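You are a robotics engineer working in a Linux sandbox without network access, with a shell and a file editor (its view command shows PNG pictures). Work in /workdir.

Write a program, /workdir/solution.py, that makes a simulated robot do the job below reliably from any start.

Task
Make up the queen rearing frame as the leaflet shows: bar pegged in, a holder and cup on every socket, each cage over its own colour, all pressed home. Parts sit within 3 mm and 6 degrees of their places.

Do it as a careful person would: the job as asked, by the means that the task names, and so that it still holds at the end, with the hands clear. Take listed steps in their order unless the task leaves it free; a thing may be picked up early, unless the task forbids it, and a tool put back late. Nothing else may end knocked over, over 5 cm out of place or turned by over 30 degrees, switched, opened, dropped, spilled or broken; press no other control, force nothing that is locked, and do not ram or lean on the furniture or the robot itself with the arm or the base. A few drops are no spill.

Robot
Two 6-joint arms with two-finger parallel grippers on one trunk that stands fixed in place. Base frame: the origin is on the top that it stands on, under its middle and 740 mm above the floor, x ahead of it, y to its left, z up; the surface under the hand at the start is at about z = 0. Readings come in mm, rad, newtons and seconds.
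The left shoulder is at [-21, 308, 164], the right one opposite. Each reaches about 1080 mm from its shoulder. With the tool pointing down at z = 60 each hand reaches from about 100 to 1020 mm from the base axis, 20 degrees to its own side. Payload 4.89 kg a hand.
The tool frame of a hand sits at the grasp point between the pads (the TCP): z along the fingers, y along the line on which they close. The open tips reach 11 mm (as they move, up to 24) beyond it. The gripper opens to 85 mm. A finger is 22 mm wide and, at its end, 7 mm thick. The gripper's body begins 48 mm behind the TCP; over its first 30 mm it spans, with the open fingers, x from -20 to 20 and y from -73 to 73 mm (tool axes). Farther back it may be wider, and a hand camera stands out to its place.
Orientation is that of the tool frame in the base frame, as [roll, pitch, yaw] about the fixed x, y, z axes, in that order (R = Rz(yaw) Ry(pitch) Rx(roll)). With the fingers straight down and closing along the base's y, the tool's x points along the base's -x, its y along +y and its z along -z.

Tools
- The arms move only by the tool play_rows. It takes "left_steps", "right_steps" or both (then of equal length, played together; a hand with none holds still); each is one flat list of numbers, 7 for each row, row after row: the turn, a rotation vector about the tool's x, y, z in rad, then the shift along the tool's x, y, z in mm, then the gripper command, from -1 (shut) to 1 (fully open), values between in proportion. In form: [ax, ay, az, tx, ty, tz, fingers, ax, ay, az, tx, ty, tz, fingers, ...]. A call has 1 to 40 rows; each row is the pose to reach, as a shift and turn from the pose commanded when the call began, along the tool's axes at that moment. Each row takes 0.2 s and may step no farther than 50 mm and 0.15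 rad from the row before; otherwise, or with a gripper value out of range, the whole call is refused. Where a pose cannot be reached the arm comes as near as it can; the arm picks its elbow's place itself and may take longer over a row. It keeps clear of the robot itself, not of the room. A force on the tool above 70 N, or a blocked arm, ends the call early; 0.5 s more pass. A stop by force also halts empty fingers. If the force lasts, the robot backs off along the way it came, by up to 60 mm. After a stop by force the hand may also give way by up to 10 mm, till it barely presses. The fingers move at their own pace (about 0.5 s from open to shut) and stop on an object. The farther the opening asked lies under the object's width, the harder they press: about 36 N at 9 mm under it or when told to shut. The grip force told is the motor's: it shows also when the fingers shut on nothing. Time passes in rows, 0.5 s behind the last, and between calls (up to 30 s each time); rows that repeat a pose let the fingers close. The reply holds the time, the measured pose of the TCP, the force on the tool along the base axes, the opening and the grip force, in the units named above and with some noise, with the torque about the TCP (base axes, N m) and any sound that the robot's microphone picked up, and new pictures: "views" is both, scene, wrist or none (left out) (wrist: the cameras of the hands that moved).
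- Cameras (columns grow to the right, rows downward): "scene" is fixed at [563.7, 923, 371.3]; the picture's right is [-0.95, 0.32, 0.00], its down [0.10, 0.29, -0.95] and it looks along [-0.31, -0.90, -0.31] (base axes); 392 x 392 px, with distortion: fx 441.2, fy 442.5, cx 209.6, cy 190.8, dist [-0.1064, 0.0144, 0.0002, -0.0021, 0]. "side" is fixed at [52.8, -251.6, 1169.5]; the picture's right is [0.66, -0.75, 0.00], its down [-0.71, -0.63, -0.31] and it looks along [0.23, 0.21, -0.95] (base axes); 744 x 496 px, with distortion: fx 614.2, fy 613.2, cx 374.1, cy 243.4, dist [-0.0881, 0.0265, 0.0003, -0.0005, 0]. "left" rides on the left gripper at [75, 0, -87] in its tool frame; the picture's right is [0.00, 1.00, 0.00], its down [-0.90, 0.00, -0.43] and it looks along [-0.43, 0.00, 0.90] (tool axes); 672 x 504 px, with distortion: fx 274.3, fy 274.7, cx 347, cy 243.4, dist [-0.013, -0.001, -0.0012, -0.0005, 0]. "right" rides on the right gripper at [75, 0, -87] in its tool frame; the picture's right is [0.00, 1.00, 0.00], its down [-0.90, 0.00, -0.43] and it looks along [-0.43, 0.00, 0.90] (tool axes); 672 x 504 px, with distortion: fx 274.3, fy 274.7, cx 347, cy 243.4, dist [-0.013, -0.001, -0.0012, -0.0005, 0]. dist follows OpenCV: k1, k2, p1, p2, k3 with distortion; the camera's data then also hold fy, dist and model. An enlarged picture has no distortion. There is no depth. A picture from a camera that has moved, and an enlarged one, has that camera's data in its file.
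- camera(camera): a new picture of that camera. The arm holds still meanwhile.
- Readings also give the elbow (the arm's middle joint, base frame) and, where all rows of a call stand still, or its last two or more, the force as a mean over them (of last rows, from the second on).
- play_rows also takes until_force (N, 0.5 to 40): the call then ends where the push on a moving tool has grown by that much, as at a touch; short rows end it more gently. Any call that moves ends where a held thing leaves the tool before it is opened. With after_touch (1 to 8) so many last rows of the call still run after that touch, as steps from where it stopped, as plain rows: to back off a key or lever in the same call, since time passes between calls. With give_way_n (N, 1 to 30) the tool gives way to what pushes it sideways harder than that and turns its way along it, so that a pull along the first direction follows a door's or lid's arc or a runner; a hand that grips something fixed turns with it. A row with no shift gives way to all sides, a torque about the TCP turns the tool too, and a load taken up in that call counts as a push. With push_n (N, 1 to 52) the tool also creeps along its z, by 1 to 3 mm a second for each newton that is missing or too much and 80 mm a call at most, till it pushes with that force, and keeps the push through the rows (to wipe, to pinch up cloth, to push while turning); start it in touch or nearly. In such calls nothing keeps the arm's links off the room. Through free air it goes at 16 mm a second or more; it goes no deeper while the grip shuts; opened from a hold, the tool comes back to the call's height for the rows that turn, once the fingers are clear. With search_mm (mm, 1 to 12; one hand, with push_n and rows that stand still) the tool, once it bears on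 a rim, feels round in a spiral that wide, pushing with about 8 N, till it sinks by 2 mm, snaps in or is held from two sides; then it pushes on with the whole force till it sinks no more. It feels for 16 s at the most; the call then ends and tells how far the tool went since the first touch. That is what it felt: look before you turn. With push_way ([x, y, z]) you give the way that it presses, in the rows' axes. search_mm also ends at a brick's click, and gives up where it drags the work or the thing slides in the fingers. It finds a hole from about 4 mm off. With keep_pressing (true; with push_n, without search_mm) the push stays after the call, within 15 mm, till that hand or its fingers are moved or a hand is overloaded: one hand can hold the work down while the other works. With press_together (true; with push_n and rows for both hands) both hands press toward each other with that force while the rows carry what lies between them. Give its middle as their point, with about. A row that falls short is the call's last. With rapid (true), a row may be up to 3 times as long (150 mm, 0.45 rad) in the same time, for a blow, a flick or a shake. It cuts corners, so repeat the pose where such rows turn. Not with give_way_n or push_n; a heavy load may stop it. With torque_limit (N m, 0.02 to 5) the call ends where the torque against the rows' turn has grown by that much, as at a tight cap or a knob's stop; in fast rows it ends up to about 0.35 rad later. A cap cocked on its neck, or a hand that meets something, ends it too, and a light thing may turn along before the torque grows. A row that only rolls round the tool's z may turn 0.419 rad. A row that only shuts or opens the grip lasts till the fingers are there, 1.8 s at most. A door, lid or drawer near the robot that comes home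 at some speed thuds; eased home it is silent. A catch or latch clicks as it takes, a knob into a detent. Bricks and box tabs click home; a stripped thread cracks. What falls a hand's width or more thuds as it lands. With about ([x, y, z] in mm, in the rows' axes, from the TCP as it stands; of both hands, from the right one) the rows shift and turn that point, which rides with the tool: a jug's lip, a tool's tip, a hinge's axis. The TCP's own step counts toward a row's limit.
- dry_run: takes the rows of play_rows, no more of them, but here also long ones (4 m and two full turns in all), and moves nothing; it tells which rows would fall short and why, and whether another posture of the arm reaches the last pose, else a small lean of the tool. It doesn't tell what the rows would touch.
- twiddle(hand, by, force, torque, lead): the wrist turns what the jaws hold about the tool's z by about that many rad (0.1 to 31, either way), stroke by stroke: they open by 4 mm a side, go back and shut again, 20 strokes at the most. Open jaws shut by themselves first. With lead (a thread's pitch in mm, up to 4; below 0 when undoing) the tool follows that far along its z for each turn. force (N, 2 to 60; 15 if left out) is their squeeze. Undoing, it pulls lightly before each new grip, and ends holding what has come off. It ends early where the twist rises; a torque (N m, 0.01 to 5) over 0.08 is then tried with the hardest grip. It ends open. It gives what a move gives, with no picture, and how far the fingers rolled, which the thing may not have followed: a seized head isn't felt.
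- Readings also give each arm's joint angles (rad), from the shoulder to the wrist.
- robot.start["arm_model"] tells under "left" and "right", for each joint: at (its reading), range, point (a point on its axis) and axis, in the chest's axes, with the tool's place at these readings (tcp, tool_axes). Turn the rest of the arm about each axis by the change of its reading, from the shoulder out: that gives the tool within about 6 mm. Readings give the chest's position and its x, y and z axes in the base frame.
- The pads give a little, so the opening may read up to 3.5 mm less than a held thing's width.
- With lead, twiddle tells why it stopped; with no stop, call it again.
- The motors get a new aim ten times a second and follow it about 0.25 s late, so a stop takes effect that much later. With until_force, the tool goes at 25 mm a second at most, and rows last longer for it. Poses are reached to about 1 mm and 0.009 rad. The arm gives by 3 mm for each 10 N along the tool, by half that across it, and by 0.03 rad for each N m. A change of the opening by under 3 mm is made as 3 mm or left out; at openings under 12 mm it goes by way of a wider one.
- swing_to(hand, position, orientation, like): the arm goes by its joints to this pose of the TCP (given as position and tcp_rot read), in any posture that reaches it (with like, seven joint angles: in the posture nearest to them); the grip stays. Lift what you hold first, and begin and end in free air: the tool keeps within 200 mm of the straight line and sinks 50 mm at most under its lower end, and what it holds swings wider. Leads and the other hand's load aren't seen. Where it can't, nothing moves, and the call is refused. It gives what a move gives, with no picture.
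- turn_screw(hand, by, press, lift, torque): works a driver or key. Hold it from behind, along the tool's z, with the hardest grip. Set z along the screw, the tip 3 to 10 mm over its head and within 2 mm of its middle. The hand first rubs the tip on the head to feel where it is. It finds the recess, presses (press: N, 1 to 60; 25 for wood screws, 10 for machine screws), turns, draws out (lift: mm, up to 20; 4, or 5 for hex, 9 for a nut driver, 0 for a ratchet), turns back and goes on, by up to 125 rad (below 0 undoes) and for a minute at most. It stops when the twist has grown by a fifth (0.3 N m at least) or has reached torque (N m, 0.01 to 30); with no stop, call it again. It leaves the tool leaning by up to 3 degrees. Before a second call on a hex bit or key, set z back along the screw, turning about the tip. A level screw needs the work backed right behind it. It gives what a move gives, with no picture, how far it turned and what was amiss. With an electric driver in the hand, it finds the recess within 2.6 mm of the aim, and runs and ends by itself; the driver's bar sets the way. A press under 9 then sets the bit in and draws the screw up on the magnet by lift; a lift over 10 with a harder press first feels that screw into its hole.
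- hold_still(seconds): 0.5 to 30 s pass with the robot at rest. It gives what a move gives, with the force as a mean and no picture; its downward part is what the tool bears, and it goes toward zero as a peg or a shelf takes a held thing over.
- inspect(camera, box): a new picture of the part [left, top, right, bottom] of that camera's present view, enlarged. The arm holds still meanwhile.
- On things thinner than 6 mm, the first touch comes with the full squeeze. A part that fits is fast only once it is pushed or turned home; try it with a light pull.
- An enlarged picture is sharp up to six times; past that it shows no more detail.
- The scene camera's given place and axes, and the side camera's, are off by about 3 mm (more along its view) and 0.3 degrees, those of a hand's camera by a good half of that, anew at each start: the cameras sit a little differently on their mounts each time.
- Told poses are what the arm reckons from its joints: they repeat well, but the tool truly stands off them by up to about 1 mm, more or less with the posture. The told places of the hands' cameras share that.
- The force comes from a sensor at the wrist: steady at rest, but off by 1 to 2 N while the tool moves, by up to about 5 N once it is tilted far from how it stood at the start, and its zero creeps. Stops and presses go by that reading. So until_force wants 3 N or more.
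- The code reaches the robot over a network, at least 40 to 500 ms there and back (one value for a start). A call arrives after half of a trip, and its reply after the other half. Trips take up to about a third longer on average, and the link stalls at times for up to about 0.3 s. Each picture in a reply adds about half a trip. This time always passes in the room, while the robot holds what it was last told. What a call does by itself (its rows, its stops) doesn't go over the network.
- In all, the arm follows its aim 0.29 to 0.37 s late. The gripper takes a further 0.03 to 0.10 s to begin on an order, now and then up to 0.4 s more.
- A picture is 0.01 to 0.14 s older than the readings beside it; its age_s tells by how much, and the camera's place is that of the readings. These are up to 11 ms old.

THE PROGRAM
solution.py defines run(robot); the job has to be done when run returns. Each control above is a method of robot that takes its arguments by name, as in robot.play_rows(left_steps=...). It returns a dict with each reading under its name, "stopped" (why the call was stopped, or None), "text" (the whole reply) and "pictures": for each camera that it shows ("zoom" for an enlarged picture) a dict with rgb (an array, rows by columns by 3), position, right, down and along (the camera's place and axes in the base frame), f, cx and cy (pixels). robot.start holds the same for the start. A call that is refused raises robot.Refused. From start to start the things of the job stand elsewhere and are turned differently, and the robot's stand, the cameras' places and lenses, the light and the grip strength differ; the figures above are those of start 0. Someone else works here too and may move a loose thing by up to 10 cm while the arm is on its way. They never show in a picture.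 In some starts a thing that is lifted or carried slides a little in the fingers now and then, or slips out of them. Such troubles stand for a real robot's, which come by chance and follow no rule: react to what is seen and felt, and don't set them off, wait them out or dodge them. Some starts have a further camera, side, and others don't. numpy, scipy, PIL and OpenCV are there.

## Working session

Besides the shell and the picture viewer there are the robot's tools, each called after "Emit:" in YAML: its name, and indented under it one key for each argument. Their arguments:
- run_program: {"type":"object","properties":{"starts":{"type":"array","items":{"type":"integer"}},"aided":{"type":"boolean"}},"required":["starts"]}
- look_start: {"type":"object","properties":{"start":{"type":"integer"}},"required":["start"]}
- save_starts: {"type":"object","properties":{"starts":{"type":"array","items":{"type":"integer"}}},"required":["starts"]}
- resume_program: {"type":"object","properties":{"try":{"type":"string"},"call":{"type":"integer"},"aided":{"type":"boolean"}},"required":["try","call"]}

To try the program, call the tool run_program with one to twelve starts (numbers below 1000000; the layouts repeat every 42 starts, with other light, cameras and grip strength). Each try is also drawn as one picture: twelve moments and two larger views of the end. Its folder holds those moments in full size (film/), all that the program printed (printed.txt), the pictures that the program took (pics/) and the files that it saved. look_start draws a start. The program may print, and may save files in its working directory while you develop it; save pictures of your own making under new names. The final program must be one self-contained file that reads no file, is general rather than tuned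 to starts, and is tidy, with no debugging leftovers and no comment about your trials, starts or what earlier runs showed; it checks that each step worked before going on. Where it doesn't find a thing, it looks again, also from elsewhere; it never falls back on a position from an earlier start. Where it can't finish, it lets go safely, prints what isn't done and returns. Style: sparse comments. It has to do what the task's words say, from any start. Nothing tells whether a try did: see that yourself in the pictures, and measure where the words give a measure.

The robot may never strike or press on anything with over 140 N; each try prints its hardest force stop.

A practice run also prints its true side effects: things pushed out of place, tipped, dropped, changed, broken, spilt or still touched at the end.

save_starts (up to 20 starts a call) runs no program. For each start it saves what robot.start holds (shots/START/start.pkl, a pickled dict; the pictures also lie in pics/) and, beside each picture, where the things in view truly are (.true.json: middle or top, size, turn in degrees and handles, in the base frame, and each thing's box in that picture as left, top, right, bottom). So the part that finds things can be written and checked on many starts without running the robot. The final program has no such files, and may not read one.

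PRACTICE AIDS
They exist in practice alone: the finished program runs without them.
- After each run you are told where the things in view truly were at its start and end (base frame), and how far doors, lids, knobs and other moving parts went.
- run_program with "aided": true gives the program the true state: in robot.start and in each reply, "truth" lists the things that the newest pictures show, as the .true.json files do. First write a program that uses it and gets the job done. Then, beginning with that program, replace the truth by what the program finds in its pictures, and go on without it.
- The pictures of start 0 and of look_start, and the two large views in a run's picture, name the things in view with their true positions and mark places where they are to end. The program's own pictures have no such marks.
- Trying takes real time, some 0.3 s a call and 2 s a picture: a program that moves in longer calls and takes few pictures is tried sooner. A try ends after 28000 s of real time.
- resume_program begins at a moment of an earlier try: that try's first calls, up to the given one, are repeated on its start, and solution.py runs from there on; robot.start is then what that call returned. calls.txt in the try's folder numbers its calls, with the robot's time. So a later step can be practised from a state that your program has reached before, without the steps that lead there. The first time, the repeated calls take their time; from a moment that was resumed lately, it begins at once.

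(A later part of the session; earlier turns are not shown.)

Emit:
resume_program:
  try: "013_start0"
  call: 80
  aided: true

```text
start 0: the program ran to its end; ended at 471 s after 197 calls; force stops 0; side effects: none; picture: runs/022_start0/film.png
truly, at the start (base frame, mm): rearing frame middle [426.0, 26.0, 41.0], turned -93.0 degrees; cell bar middle [465.0, 335.0, 19.0], turned -90.0 degrees; locking peg middle [359.0, 218.0, 15.0], turned -66.0 degrees; locking peg middle [363.0, 399.0, 15.0], turned 93.0 degrees; cell cup middle [363.0, -285.0, 17.0], turned 75.0 degrees; cell cup middle [495.0, -372.0, 17.0], turned -14.0 degrees; cell cup middle [418.0, -333.0, 17.0], turned 64.0 degrees; cell cup middle [397.0, -287.0, 17.0], turned 36.0 degrees; cell cup middle [339.0, -169.0, 17.0], turned -104.0 degrees; cup holder middle [298.0, 412.0, 16.0], turned 66.0 degrees; queen cage middle [498.0, -259.0, 20.0], turned -166.0 degrees; cup holder middle [178.0, 407.0, 8.0], turned -113.0 degrees; queen cage middle [222.0, -428.0, 11.0], turned -124.0 degrees; cup holder middle [293.0, 257.0, 16.0], turned 12.0 degrees; queen cage middle [501.0, -167.0, 20.0], turned -99.0 degrees; cup holder middle [219.0, 232.0, 8.0], turned -172.0 degrees
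truly, at the end (base frame, mm): rearing frame middle [428.0, 26.0, 41.0], turned -93.0 degrees; cell bar middle [428.0, 25.0, 61.0], turned -93.0 degrees; locking peg middle [428.0, 149.0, 66.0], turned -94.0 degrees; locking peg middle [363.0, 399.0, 15.0], turned 93.0 degrees; cell cup middle [363.0, -285.0, 17.0], turned 75.0 degrees; cell cup middle [495.0, -372.0, 17.0], turned -14.0 degrees; cell cup middle [418.0, -333.0, 17.0], turned 64.0 degrees; cell cup middle [397.0, -287.0, 17.0], turned 36.0 degrees; cell cup middle [428.0, 25.0, 88.0], turned 43.0 degrees; cup holder middle [428.0, 25.0, 76.0], turned 42.0 degrees; queen cage middle [498.0, -259.0, 20.0], turned -166.0 degrees; cup holder middle [178.0, 407.0, 8.0], turned -113.0 degrees; queen cage middle [222.0, -428.0, 11.0], turned -124.0 degrees; cup holder middle [293.0, 257.0, 16.0], turned -176.0 degrees; queen cage middle [428.0, 25.0, 99.0], turned 56.0 degrees; cup holder middle [219.0, 232.0, 8.0], turned -172.0 degrees
   cmd 32.3 [-0.69 -0.72 32.92] [ 0.35 -0.11 -0.09] 23.4
   cmd 30.8 [-0.89 -0.72 31.12] [ 0.32 -0.3   0.09] 23.4
   cmd 29.3 [-0.59 -0.52 30.12] [0.19 0.18 0.15] 23.4
   cmd 27.8 [-0.69 -0.62 28.22] [0.07 0.48 0.31] 23.4
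   cmd 26.3 [-0.69 -0.72 26.92] [0.45 0.42 0.42] 23.4
   cmd 22.3 [-0.69 -0.52 23.02] [ 0.46  0.04 -0.39] 23.4
   cmd 18.3 [-0.59 -0.42 19.02] [0.34 0.12 0.24] 23.4
   cmd 14.3 [-0.29 -0.72 14.82] [0.19 0.49 0.34] 23.4
   cmd 10.3 [-0.09 -0.72 10.72] [ 0.57 -0.31 -0.46] 23.4
   cmd 6.3 [-0.39 -0.62  6.32] [0.06 0.07 0.03] 23.4
   cmd 4.8 [-0.39 -0.62  5.32] [-0.18  0.05  0.38] 23.4
   cmd 3.3 [-0.29 -0.42  3.42] [-0.26  0.08  0.01] 23.4
   cmd 1.8 [-0.49 -0.52  2.62] [-0.06  0.41  2.51] 23.4
   cmd 0.3 [-0.49 -0.42  2.52] [-0.09  0.25  6.08] 23.4
   cmd -1.2 [-0.39 -0.32  2.42] [-0.31  0.38 11.67] 23.4
   cmd -2.7 [-0.59 -0.42  2.32] [-0.04  1.65 14.96] 23.4
   cmd -4.2 [-0.39 -0.12  2.22] [-0.52  0.13 17.8 ] 23.4
   cmd -5.7 [-0.19 -0.02 -0.88] [ 0.33  0.24 13.77] 23.4
   cmd -7.2 [-0.29 -0.22 -0.88] [ 0.44  1.61 17.33] 23.4
   cmd -8.7 [-0.09 -0.12 -3.08] [ 0.4  -0.29 14.32] 23.4
   cmd -10.2 [ 0.11  0.18 -4.58] [-0.22 -0.59 15.94] 23.4
   inhand [-1.13 -0.09 -0.12] [ 0.21 -1.37  0.37] 0.34 23.4
   eased [ 0.01 -0.32 -4.28] [-0.08  0.57  6.72]
   stands [ 0.55 -0.3   1.49] [ 0. -0.  1.] 0.7202248585749621
   press 5.5 [-0.27  0.17  5.76] [-0.17 -0.03  0.38]
   press 4.0 [-0.27 -0.03  3.96] [ 0.05 -0.03  0.07]
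   press 2.5 [-0.07  0.17  2.26] [ 0.41 -0.33  0.26]
   press 1.0 [-0.07  0.27  2.16] [ 0.32 -0.37  2.72]
   press -0.5 [0.23 0.57 2.06] [-0.13 -0.58  7.23]
   press -2.0 [0.23 0.17 1.96] [-0.1  -0.12  9.79]
   press -3.5 [0.43 0.67 1.96] [-0.66 -0.42 12.12]
   press -5.0 [0.33 0.37 1.96] [-0.98 -0.25 16.5 ]
   press -6.5 [-0.17  0.57  1.86] [-0.27 -0.39 18.7 ]
   press -8.0 [0.43 0.77 1.76] [-1.42 -0.36 23.13]
   >> {'heard': 'snap'}
   press -9.5 [0.13 0.97 0.96] [-2.81 -1.55 24.32]
   press -11.0 [0.23 0.97 0.96] [-3.57 -1.51 27.85]
   press -12.5 [0.33 0.97 0.86] [-3.94 -1.79 30.19]
   press -14.0 [0.43 1.07 0.86] [-4.72 -2.53 34.69]
   press -15.5 [0.53 1.17 0.86] [-5.17 -2.91 37.06]
   press -17.0 [0.63 1.27 0.76] [-5.54 -3.26 39.44]
   press -18.5 [0.63 1.47 0.76] [-5.98 -4.07 43.92]
   stands [0.51 0.32 0.24] [ 0. -0.  1.] 0.7092561715787093
[('rearing frame', [428.0, 26.0, 41.0]), ('cell bar', [428.0, 25.0, 61.0]), ('cell cup', [428.0, 25.0, 88.0]), ('cup holder', [428.0, 25.0, 76.0]), ('queen cage', [428.0, 25.0, 99.0])]
```

```bash
cd /workdir && cat runs/022_start0/printed.txt | cut -c1-220
```

```text
frame [427.45  26.64  -1.14] 0.7687927364562138
holder left 6.646947371896562 2.0
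   look [-0.06  0.43  0.15] 0.88
   look [-0.15 -0.3   0.17] 0.87
   at [ 0.53  0.3  -0.66] [-0.6  1.5 -0.2]
   width 16.1 36.0 [-0.65  1.21 -0.12]
   inhand [0.04 0.18 0.1 ] [ 0.09  0.01 -0.09] 0.76 16.1
   inhand [-0.21  0.75  0.21] [-0.02 -0.03  0.02] 0.75 16.1
   inhand [-0.15  0.28  0.12] [ 0.06 -0.26 -0.06] 0.77 16.1
   seat [-0.2  -0.05 -0.12] 0.7025118994118082
   cmd 9.3 [-0.13 -0.91  9.69] [-0.31 -0.69 -0.08] 16.1
   cmd 7.8 [-0.13 -0.71  8.59] [ 0.03 -0.66  0.07] 16.1
   cmd 6.3 [-0.13 -0.91  6.69] [-0.74 -0.93  1.22] 16.1
   cmd 4.8 [-0.13 -0.71  5.79] [-0.99 -1.4   4.09] 16.1
   cmd 3.3 [ 0.07 -0.81  4.99] [-1.54 -0.95  5.52] 16.1
   cmd 1.8 [-0.03 -0.91  3.99] [-1.89 -0.71  6.92] 16.1
   cmd 0.3 [ 0.07 -0.61  1.59] [-2.13 -1.09  7.14] 16.1
   >> {'heard': 'snap'}
   cmd -1.2 [ 0.27 -0.71  0.39] [-2.23 -0.97  6.92] 16.1
   cmd -2.7 [ 0.17 -0.41 -0.01] [-2.55 -0.43  8.65] 16.1
   cmd -4.2 [ 0.07 -0.31 -0.01] [-0.62 -1.74 12.98] 16.1
   cmd -5.7 [ 0.47 -0.31 -0.21] [-4.73 -0.06 20.09] 16.1
   cmd -7.2 [ 0.57 -0.21 -0.21] [-3.09 -1.27 22.7 ] 16.1
   inhand [-0.08  0.28  0.47] [ 0.2   0.34 -0.2 ] 0.71 16.1
   eased [ 0.37 -0.31 -0.01] [ 0.17  0.79 10.52]
   stands [ 0.46 -0.78  0.71] [-0. -0.  1.] 0.6138967075029095
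   press 5.5 [ 0.52 -0.08  5.61] [-0.17  0.42  0.5 ]
   press 4.0 [ 0.32 -0.08  3.71] [-0.37  0.69  0.27]
   press 2.5 [ 0.32 -0.08  2.21] [-0.12  0.91  0.21]
   press 1.0 [0.32 0.02 1.11] [ 0.08  0.71 -0.06]
   press -0.5 [ 0.02 -0.18  0.21] [-0.79  1.4   3.44]
   press -2.0 [ 0.12 -0.28  0.21] [-1.05  1.63  4.91]
   press -3.5 [ 0.32 -0.28  0.11] [-2.15  2.49  9.78]
   press -5.0 [ 0.32 -0.38  0.11] [-2.9   2.99 12.34]
   press -6.5 [ 0.42 -0.38  0.01] [-3.82  3.76 17.12]
   press -8.0 [ 0.32 -0.38  0.01] [-2.32  3.22 18.98]
   press -9.5 [ 0.32 -0.38  0.01] [-3.16  3.99 23.71]
   press -11.0 [ 0.42 -0.38 -0.09] [-3.74  4.38 26.19]
   press -12.5 [ 0.42 -0.38 -0.09] [-4.8   5.18 31.  ]
   press -14.0 [ 0.42 -0.38 -0.09] [-5.34  5.58 33.52]
   press -15.5 [ 0.52 -0.48 -0.19] [-6.39  6.35 38.34]
   press -17.0 [ 0.52 -0.48 -0.19] [-6.94  6.7  40.83]
   press -18.5 [ 0.72 -0.38  0.01] [-7.99  7.52 45.47]
   stands [ 0.64 -1.06  0.96] [-0.01  0.    1.  ] 0.5890226960235866
[('rearing frame', [428.0, 26.0, 41.0]), ('cell bar', [428.0, 25.0, 61.0]), ('cup holder', [428.0, 25.0, 76.0])]
cup right 1.1220401966731883 0.0
   look [-0.35 -0.1   0.14] 0.81
   look [ 0.01 -0.    0.03] 0.73
   at [-0.04 -0.19  0.09] [-0.4  0.1  1. ]
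   width 11.2 18.2 [-0.42  0.14  1.2 ]
   inhand [-0.32 -0.34  0.41] [ 0.04 -1.01  0.  ] 0.64 11.2
   inhand [-0.38 -0.38  0.85] [ 0.08 -1.33  0.01] 0.64 11.2
   inhand [-0.64 -0.47  1.04] [ 0.03 -0.64  0.  ] 0.52 11.2
   seat [ 0.63 -0.73 -0.14] 0.6751529124589863
   cmd 9.5 [-0.73  0.22 10.01] [-0.34  0.55  0.46] 11.2
   cmd 8.0 [-0.73  0.32  8.31] [-0.38  0.65  0.26] 11.2
   cmd 6.5 [-0.53  0.12  7.41] [-0.03  0.26  0.27] 11.2
   cmd 5.0 [-0.83  0.02  5.51] [ 0.03 -0.08  0.1 ] 11.2
   cmd 3.5 [-0.73  0.02  3.71] [ 0.17  0.18 -0.2 ] 11.2
   cmd 2.0 [-0.63  0.22  2.71] [0.03 0.52 0.07] 11.2
   cmd 0.5 [-0.73  0.02  0.71] [ 0.14  0.6  -0.3 ] 11.2
   cmd -1.0 [-0.63  0.02  0.21] [0.11 0.3  2.09] 11.2
   cmd -2.5 [-0.53  0.12  0.21] [-0.25 -0.02  4.56] 11.2
   cmd -4.0 [-0.33  0.42  0.01] [-0.94 -0.48  8.79] 11.2
   cmd -5.5 [-0.13  0.62 -0.09] [-1.53 -0.93 11.2 ] 11.2
   cmd -7.0 [ 0.07  0.72 -1.09] [-1.69 -0.36 12.45] 11.5
   cmd -8.5 [-0.03  0.52 -1.79] [-1.66  0.91 15.  ] 11.2
   cmd -10.0 [-0.03  0.52 -1.89] [-2.08  0.67 18.04] 11.2
   inhand [ 0.16 -0.1  -0.29] [-0.01 -1.01  0.  ] 0.24 11.2
   eased [-0.13  0.52 -1.89] [-0.35  1.95  9.19]
   stands [0.41 0.19 0.23] [-0.  0.  1.] 0.7616377438774719
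   press 5.5 [ 0.79 -0.15  5.25] [-0.5   0.76 -0.29]
   press 4.0 [ 0.49 -0.15  4.25] [-0.54  0.94 -0.13]
   press 2.5 [ 0.69 -0.25  2.45] [-0.05  0.02 -0.29]
   press 1.0 [ 0.79 -0.45  1.15] [ 0.2   0.   -0.58]
   press -0.5 [ 0.99 -0.45  0.65] [-0.45 -0.05  1.93]
   press -2.0 [1.09 0.05 0.65] [-1.11 -0.69  6.43]
   press -3.5 [ 1.09 -0.15  0.55] [-0.96  0.88  8.54]
   press -5.0 [1.29 0.15 0.45] [-1.9  -1.25 11.19]
   press -6.5 [1.39 0.05 0.35] [-2.28 -0.13 15.52]
   press -8.0 [1.19 0.15 0.25] [-1.04 -0.91 17.61]
   press -9.5 [1.59 0.25 0.15] [-3.37 -1.09 22.4 ]
   press -11.0 [1.39 0.45 0.15] [-2.26 -1.97 24.67]
   press -12.5 [1.59 0.45 0.05] [-4.26 -1.82 27.25]
   press -14.0 [ 1.49  0.75 -0.05] [-3.51 -3.2  31.63]
   press -15.5 [ 1.39  0.65 -0.05] [-2.89 -1.35 33.56]
   press -17.0 [ 1.59  0.75 -0.15] [-3.89 -2.01 38.23]
   press -18.5 [ 1.59  0.85 -0.15] [-4.   -2.23 40.54]
   press -20.0 [ 1.59  0.95 -0.25] [-4.79 -2.99 45.04]
   stands [0.34 0.55 0.16] [0. 0. 1.] 0.7775095925469458
[('rearing frame', [428.0, 26.0, 41.0]), ('cell bar', [428.0, 26.0, 61.0]), ('cell cup', [428.0, 26.0, 88.0]), ('cup holder', [429.0, 26.0, 76.0])]
cage right 4.507359820173164 0
   look [ 0.06  0.27 -0.07] 0.74
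   look [-0.75 -0.11  0.05] 0.71
   at [ 0.69 -0.23 -0.33] [-1.2  0.7  0.4]
   width 23.4 17.3 [-1.12  0.66  0.38]
   inhand [-0.45 -0.3   0.18] [-0.03 -0.11 -0.05] 0.62 23.4
   inhand [ 0.11 -0.15  0.58] [-0.03 -0.06 -0.06] 0.63 23.4
   inhand [-0.32 -0.17  1.28] [0.02 0.01 0.03] 0.65 23.4
   seat [ 0.1  -0.11 -0.01] 0.7398246628237596
   cmd 33.8 [-0.79 -0.62 34.82] [-0.06 -0.53 -0.17] 23.4
   cmd 32.3 [-0.69 -0.72 32.92] [ 0.35 -0.11 -0.09] 23.4
   cmd 30.8 [-0.89 -0.72 31.12] [ 0.32 -0.3   0.09] 23.4
   cmd 29.3 [-0.59 -0.52 30.12] [0.19 0.18 0.15] 23.4
   cmd 27.8 [-0.69 -0.62 28.22] [0.07 0.48 0.31] 23.4
   cmd 26.3 [-0.69 -0.72 26.92] [0.45 0.42 0.42] 23.4
   cmd 22.3 [-0.69 -0.52 23.02] [ 0.46  0.04 -0.39] 23.4
   cmd 18.3 [-0.59 -0.42 19.02] [0.34 0.12 0.24] 23.4
   cmd 14.3 [-0.29 -0.72 14.82] [0.19 0.49 0.34] 23.4
   cmd 10.3 [-0.09 -0.72 10.72] [ 0.57 -0.31 -0.46] 23.4
   cmd 6.3 [-0.39 -0.62  6.32] [0.06 0.07 0.03] 23.4
   cmd 4.8 [-0.39 -0.62  5.32] [-0.18  0.05  0.38] 23.4
   cmd 3.3 [-0.29 -0.42  3.42] [-0.26  0.08  0.01] 23.4
   cmd 1.8 [-0.49 -0.52  2.62] [-0.06  0.41  2.51] 23.4
   cmd 0.3 [-0.49 -0.42  2.52] [-0.09  0.25  6.08] 23.4
   cmd -1.2 [-0.39 -0.32  2.42] [-0.31  0.38 11.67] 23.4
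   cmd -2.7 [-0.59 -0.42  2.32] [-0.04  1.65 14.96] 23.4
   cmd -4.2 [-0.39 -0.12  2.22] [-0.52  0.13 17.8 ] 23.4
   cmd -5.7 [-0.19 -0.02 -0.88] [ 0.33  0.24 13.77] 23.4
   cmd -7.2 [-0.29 -0.22 -0.88] [ 0.44  1.61 17.33] 23.4
   cmd -8.7 [-0.09 -0.12 -3.08] [ 0.4  -0.29 14.32] 23.4
   cmd -10.2 [ 0.11  0.18 -4.58] [-0.22 -0.59 15.94] 23.4
   inhand [-1.13 -0.09 -0.12] [ 0.21 -1.37  0.37] 0.34 23.4
   eased [ 0.01 -0.32 -4.28] [-0.08  0.57  6.72]
   stands [ 0.55 -0.3   1.49] [ 0. -0.  1.] 0.7202248585749621
   press 5.5 [-0.27  0.17  5.76] [-0.17 -0.03  0.38]
   press 4.0 [-0.27 -0.03  3.96] [ 0.05 -0.03  0.07]
   press 2.5 [-0.07  0.17  2.26] [ 0.41 -0.33  0.26]
   press 1.0 [-0.07  0.27  2.16] [ 0.32 -0.37  2.72]
   press -0.5 [0.23 0.57 2.06] [-0.13 -0.58  7.23]
   press -2.0 [0.23 0.17 1.96] [-0.1  -0.12  9.79]
   press -3.5 [0.43 0.67 1.96] [-0.66 -0.42 12.12]
   press -5.0 [0.33 0.37 1.96] [-0.98 -0.25 16.5 ]
   press -6.5 [-0.17  0.57  1.86] [-0.27 -0.39 18.7 ]
   press -8.0 [0.43 0.77 1.76] [-1.42 -0.36 23.13]
   >> {'heard': 'snap'}
   press -9.5 [0.13 0.97 0.96] [-2.81 -1.55 24.32]
   press -11.0 [0.23 0.97 0.96] [-3.57 -1.51 27.85]
   press -12.5 [0.33 0.97 0.86] [-3.94 -1.79 30.19]
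   press -14.0 [0.43 1.07 0.86] [-4.72 -2.53 34.69]
   press -15.5 [0.53 1.17 0.86] [-5.17 -2.91 37.06]
   press -17.0 [0.63 1.27 0.76] [-5.54 -3.26 39.44]
   press -18.5 [0.63 1.47 0.76] [-5.98 -4.07 43.92]
   stands [0.51 0.32 0.24] [ 0. -0.  1.] 0.7092561715787093
[('rearing frame', [428.0, 26.0, 41.0]), ('cell bar', [428.0, 25.0, 61.0]), ('cell cup', [428.0, 25.0, 88.0]), ('cup holder', [428.0, 25.0, 76.0]), ('queen cage', [428.0, 25.0, 99.0])]
```

```bash
cd /workdir && wc -l src/*.py dev/*.py && cat src/10_geometry.py src/20_shapes.py
```

```text
   92 src/10_geometry.py
  224 src/20_shapes.py
  138 src/30_vision.py
  107 src/35_chart.py
  155 src/40_kinematics.py
  220 src/45_scene.py
   84 src/47_closeup.py
  192 src/50_hand.py
  166 src/55_plan.py
   60 dev/base0.py
   29 dev/e1.py
   23 dev/e2.py
   37 dev/e3.py
   24 dev/e4.py
   15 dev/e5.py
   15 dev/e6.py
   28 dev/e7.py
   20 dev/e8.py
   55 dev/e9.py
   76 dev/ecommon.py
   69 dev/lib.py
   11 dev/mont.py
    9 dev/rec.py
   20 dev/rect.py
    3 dev/resume.py
 1872 total
"""Makes up the queen rearing frame: bar, pegs, holders, cups and cages, in the leaflet's order.

Lengths are in mm and angles in rad. A pose is a 4 x 4 matrix in the base frame.
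"""
import functools
import itertools

import cv2
import numpy as np
from scipy import ndimage, optimize
from scipy.spatial.transform import Rotation

X, Y, Z = np.eye(3)
norm = np.linalg.norm


def vec(*values):
    return np.array(values, float)


def unit(v):
    return v / max(norm(v), 1e-12)


def heading(angle):
    return vec(np.cos(angle), np.sin(angle), 0)


def bearing(v):
    return np.arctan2(v[1], v[0])


def wrap(angle):
    return (angle + np.pi) % (2 * np.pi) - np.pi


def between(a, b):
    return np.arccos(np.clip(unit(a) @ unit(b), -1, 1))


def turn(rotvec):
    return cv2.Rodrigues(np.asarray(rotvec, float))[0]


def rotvec(matrix):
    return Rotation.from_matrix(matrix[:3, :3]).as_rotvec()


def pose(place=(0, 0, 0), axes=np.eye(3)):
    T = np.eye(4)
    T[:3, :3], T[:3, 3] = axes, place
    return T


def inverse(T):
    return pose(-T[:3, :3].T @ T[:3, 3], T[:3, :3].T)


def carry(T, points):
    return np.asarray(points, float) @ T[:3, :3].T + T[:3, 3]


def shifted(T, by):
    return pose(T[:3, 3] + by, T[:3, :3])


def turned(T, by, about):
    R = turn(by)
    return pose(about + R @ (T[:3, 3] - about), R @ T[:3, :3])


def axes_along(z, y_hint):
    z = unit(z)
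    x = np.cross(y_hint, z)
    x = unit(x if norm(x) > 1e-6 else np.cross(np.roll(z, 1) * (1, -1, 2), z))
    return np.column_stack([x, np.cross(z, x), z])


def swing(a, b):
    """The least turn that takes direction a to direction b."""
    return unit(np.cross(a, b)) * between(a, b)


def blend(A, B, share):
    step = rotvec(B[:3, :3] @ A[:3, :3].T)
    return pose(A[:3, 3] + share * (B[:3, 3] - A[:3, 3]), turn(step * share) @ A[:3, :3])


def apart(A, B):
    return norm(A[:3, 3] - B[:3, 3]), norm(rotvec(A[:3, :3].T @ B[:3, :3]))


class Shape:
    """A rigid thing in its own frame: the edges that a camera sees, and the convex pieces that hide them."""

    def __init__(self, pitch):
        self.pitch = pitch
        self.points, self.tangents = np.zeros((0, 3)), np.zeros((0, 3))
        self.cones, self.pieces, self.hulls, self.boxes, self.barrels = [], [], [], [], []

    def _add(self, points, tangents):
        self.points = np.vstack([self.points, points])
        self.tangents = np.vstack([self.tangents, np.broadcast_to(tangents, points.shape)])

    def line(self, a, b):
        a, b = vec(*a), vec(*b)
        n = max(2, int(norm(b - a) / self.pitch))
        self._add(a + np.outer((np.arange(n) + 0.7) / (n + 0.4), b - a), unit(b - a))

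    def circle(self, centre, radius, u=X, v=Y, pitch=None):
        t = np.linspace(0, 2 * np.pi, max(16, int(7 * radius / (pitch or self.pitch))), endpoint=False)[:, None]
        self._add(vec(*centre) + radius * (np.cos(t) * u + np.sin(t) * v), np.cos(t) * v - np.sin(t) * u)

    def box(self, a, b, edges=False):
        low, high = np.minimum(a, b).astype(float), np.maximum(a, b).astype(float)
        corners = np.array(list(itertools.product(*zip(low, high))))
        self.boxes.append((low, high))
        self.hulls.append(corners)
        self.pieces.append(np.column_stack([np.vstack([np.eye(3), -np.eye(3)]), np.r_[high, -low] - 0.1]))
        if edges:
            for p, q in itertools.combinations(corners, 2):
                if np.count_nonzero(p - q) == 1:
                    self.line(p, q)

    def lathe(self, profile, at=(0, 0), outlined=True):
        """A convex solid round z, from (z, radius) pairs."""
        t = np.linspace(0, 2 * np.pi, 16, endpoint=False)
        ring, at = np.column_stack([np.cos(t), np.sin(t), 0 * t]), vec(*at, 0)
        planes = [[0, 0, -1, -profile[0][0] - 0.05], [0, 0, 1, profile[-1][0] - 0.05]]
        for (z0, r0), (z1, r1) in zip(profile, profile[1:]):
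            slope = (r1 - r0) / (z1 - z0)
            planes += list(np.column_stack([ring - slope * Z, ring @ at + 0.975 * r0 - 0.05 - slope * z0]))
            if outlined and z1 - z0 > 2.5:
                self.cones.append((at, z0, r0, z1, r1))
        self.pieces.append(np.array(planes))
        self.barrels.append((max(r for _, r in profile), profile[0][0], profile[-1][0], at[:2]))
        self.hulls.append(np.vstack([at + r * ring + z * Z for z, r in profile]))

    def mount(self, other, at, edges=True):
        """Adds another shape, shifted to a place."""
        at = vec(*at)
        self.pieces += [np.column_stack([p[:, :3], p[:, 3] + p[:, :3] @ at]) for p in other.pieces]
        self.hulls += [hull + at for hull in other.hulls]
        if edges:
            self._add(other.points + at, other.tangents)
            self.cones += [(c + at * (1, 1, 0), z0 + at[2], r0, z1 + at[2], r1) for c, z0, r0, z1, r1 in other.cones]

    def hides(self, points, eye):
        hidden = np.zeros(len(points), bool)
        for planes in self.pieces:
            room = planes[:, 3] - points @ planes[:, :3].T
            rate = (eye - points) @ planes[:, :3].T
            t = room / np.where(np.abs(rate) < 1e-9, 1e-9, rate)
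            enter = np.where(rate <= -1e-9, t, 0).max(1).clip(0)
            hidden |= enter < np.where(rate > -1e-9, t, 1).min(1).clip(None, 1)
        return hidden

    def edges(self, eye):
        """The points of the creases and outlines that show from eye, and their tangents."""
        points, tangents = [self.points], [self.tangents]
        for at, z0, r0, z1, r1 in self.cones:
            d = eye - at
            reach = (r0 + (r1 - r0) * (d[2] - z0) / (z1 - z0)) / max(np.hypot(d[0], d[1]), 1e-6)
            if abs(reach) < 0.9:
                n = max(2, int((z1 - z0) / self.pitch))
                share = ((np.arange(n) + 0.5) / n)[:, None]
                for side in (-1, 1):
                    out = heading(bearing(d) + side * np.arccos(reach))
                    a, b = at + r0 * out + z0 * Z, at + r1 * out + z1 * Z
                    points.append(a + share * (b - a))
                    tangents.append(np.tile(unit(b - a), (n, 1)))
        points, tangents = np.vstack(points), np.vstack(tangents)
        seen = ~self.hides(points, eye)
        return points[seen], tangents[seen]


# The frame's x runs to its narrow slot and the pegs enter from -y. The bar's x runs to its tongue.
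# A small part's origin is the end that goes in first, and its z points back from there.
COLOURS = ("blue", "green", "red", "yellow", "white")
SOCKETS = (88.0, 44.0, 0.0, -44.0, -88.0)
POST_IN, POST_OUT, FRAME_END, FRAME_HALF, POST_TOP = 112.0, 132.5, 137.0, 18.5, 82.0
SLOT_FLOOR, RAIL_TOP, HOLE_X, HOLE_Z = 51.0, 25.8, 122.0, 66.7
SLOTS = (1, 6.5), (-1, 10.5)
SOCKET_TOP = 22.0

# The bench is the table with its two mats and the leaflet. Its origin lies midway between the mats.
TABLE = (-426, -600), (365, 600)
MATS, MAT_HALF, MAT_TOP = (305, -305), (145, 140), 8.0
FIXTURES = [(x, y + step, radius, top) for step in range(-100, 101, 50)
            for x, y, radius, top in ((-90, 305, 12.5, 14), (-60, -305, 12, 14), (50, -305, 7.2, 18))]
PEG_RESTS = (265, 345)
LEAFLET = pose((160, 0, 2), turn(-np.pi / 3 * Y))


def make_bench(mats):
    s = Shape(5.0)
    for y in mats:
        s.box((-MAT_HALF[0], y - MAT_HALF[1], 0), (MAT_HALF[0], y + MAT_HALF[1], MAT_TOP), edges=True)
    for x, y, radius, top in FIXTURES:
        s.circle((x, y, top), radius, pitch=1.5)
    return s


def make_leaflet():
    s = Shape(5.0)
    s.box((-2, -212, -8), (308, 212, 1))
    return s


def make_frame():
    s = Shape(2.0)
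    s.box((-FRAME_END, -FRAME_HALF, 12), (FRAME_END, FRAME_HALF, RAIL_TOP))
    for end, slot in SLOTS:
        inner, outer, wall = end * POST_IN, end * POST_OUT, end * FRAME_END
        s.box((end * 85, -60, 0), (end * 125, 60, 12))
        s.box((inner, -FRAME_HALF, RAIL_TOP), (outer, FRAME_HALF, SLOT_FLOOR))
        s.box((outer, -FRAME_HALF, RAIL_TOP), (wall, FRAME_HALF, 78))
        s.line((wall, -FRAME_HALF, 78), (wall, FRAME_HALF, 78))
        for side in (1, -1):
            y = side * FRAME_HALF
            s.box((inner, side * slot, SLOT_FLOOR), (outer, y, POST_TOP))
            s.line((inner, y, POST_TOP), (outer, y, POST_TOP))
            s.line((inner, y, RAIL_TOP), (inner, y, POST_TOP))
            s.line((wall, y, 12), (wall, y, 78))
            s.line((outer, y, 78), (wall, y, 78))
            s.line((0, y, RAIL_TOP), (inner, y, RAIL_TOP))
            s.line((0, y, 12), (wall, y, 12))
            s.circle((end * HOLE_X, y, HOLE_Z), 3.6, X, Z)
            for x in (inner, outer):
                s.line((x, side * (slot + 3), POST_TOP), (x, y, POST_TOP))
    return s


def make_slots():
    s = make_frame()
    s.points, s.tangents = np.zeros((0, 3)), np.zeros((0, 3))
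    for (end, slot), side in itertools.product(SLOTS, (1, -1)):
        inner, outer = end * POST_IN, end * POST_OUT
        s.line((inner, side * (slot + 3), POST_TOP), (outer, side * (slot + 3), POST_TOP))
        s.line((inner, side * slot, SLOT_FLOOR), (inner, side * slot, 74))
        s.line((inner, side * (slot + 3), POST_TOP), (inner, side * slot, 74))
    return s


def make_bar():
    s = Shape(1.6)
    s.box((-132, -10, 0), (109, 10, 12))
    s.box((109, -6, 0), (132, 6, 12))
    for z in (0, 12):
        s.line((-132, -10, z), (-132, 10, z))
        s.line((132, -6, z), (132, 6, z))
        for side in (1, -1):
            s.line((109, 6 * side, z), (132, 6 * side, z))
            s.line((109, 6 * side, z), (109, 10 * side, z))
            s.line((-132, 10 * side, z), (-106, 10 * side, z))
    for side in (1, -1):
        s.line((-105, 10 * side, 0), (109, 10 * side, 0))
    for x in SOCKETS:
        s.box((x - 12, -10, 12), (x + 12, 10, 15))
        s.lathe([(15, 8.1), (SOCKET_TOP, 8.1)], (x, 0), outlined=False)
        s.circle((x, 0, SOCKET_TOP), 8.1)
        s.circle((x, 0, SOCKET_TOP), 6.2)
        for side in (1, -1):
            s.line((x + 17 * side, -10, 12), (x + 17 * side, 10, 12))
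            s.line((x + 12 * side, -10, 15), (x + 12 * side, 10, 15))
            s.line((x - 12, 10 * side, 15), (x + 12, 10 * side, 15))
            s.line((x + 12 * side, 10, 12), (x + 22 * side, 10, 12))
            s.line((x + 12 * side, -10, 12), (x + 22 * side, -10, 12))
            for y in (-10, 10):
                s.line((x + 17 * side, y, 0), (x + 17 * side, y, 12))
    return s


def make_peg():
    s = Shape(1.0)
    s.box((-7, -7, 41), (7, 7, 59), edges=True)
    s.lathe([(0, 1.5), (5, 3), (41, 3)])
    s.circle((0, 0, 0), 1.5)
    return s


def make_holder():
    s = Shape(0.8)
    s.lathe([(0, 4.0), (1.5, 5.0), (6.8, 5.0)])
    s.lathe([(6.8, 8.0), (19.8, 8.0), (21, 7.15)])
    for z, r in ((0, 4.0), (6.8, 8.0), (21, 7.15), (21, 5.15)):
        s.circle((0, 0, z), r)
    return s


def make_cup():
    s = Shape(0.7)
    s.lathe([(0, 3.0), (1.4, 4.0), (7, 4.0)])
    s.lathe([(7, 5.8), (17.1, 5.8)])
    for z, r in ((0, 3.0), (7, 5.8), (17.1, 5.8), (17.1, 4.5)):
        s.circle((0, 0, z), r)
    return s


def make_cage():
    s = Shape(1.2)
    s.lathe([(0, 11.75), (11.1, 11.75)])
    s.lathe([(11.1, 11.5), (59.9, 11.5)])
    s.lathe([(59.9, 11.75), (66.5, 11.75), (68, 10.7)])
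    for z, r in ((0, 11.75), (0, 9.8), (68, 10.7)):
        s.circle((0, 0, z), r)
    for z in (11.1, 59.9):
        s.circle((0, 0, z), 11.75, pitch=0.6)
    return s


BENCH, STUDS, BOARD = make_bench(MATS), make_bench(()), make_leaflet()
FRAME, SLOT_EDGES, BAR = make_frame(), make_slots(), make_bar()
SHAPES = {"frame": FRAME, "bar": BAR, "peg": make_peg(), "holder": make_holder(), "cup": make_cup(), "cage": make_cage()}
```

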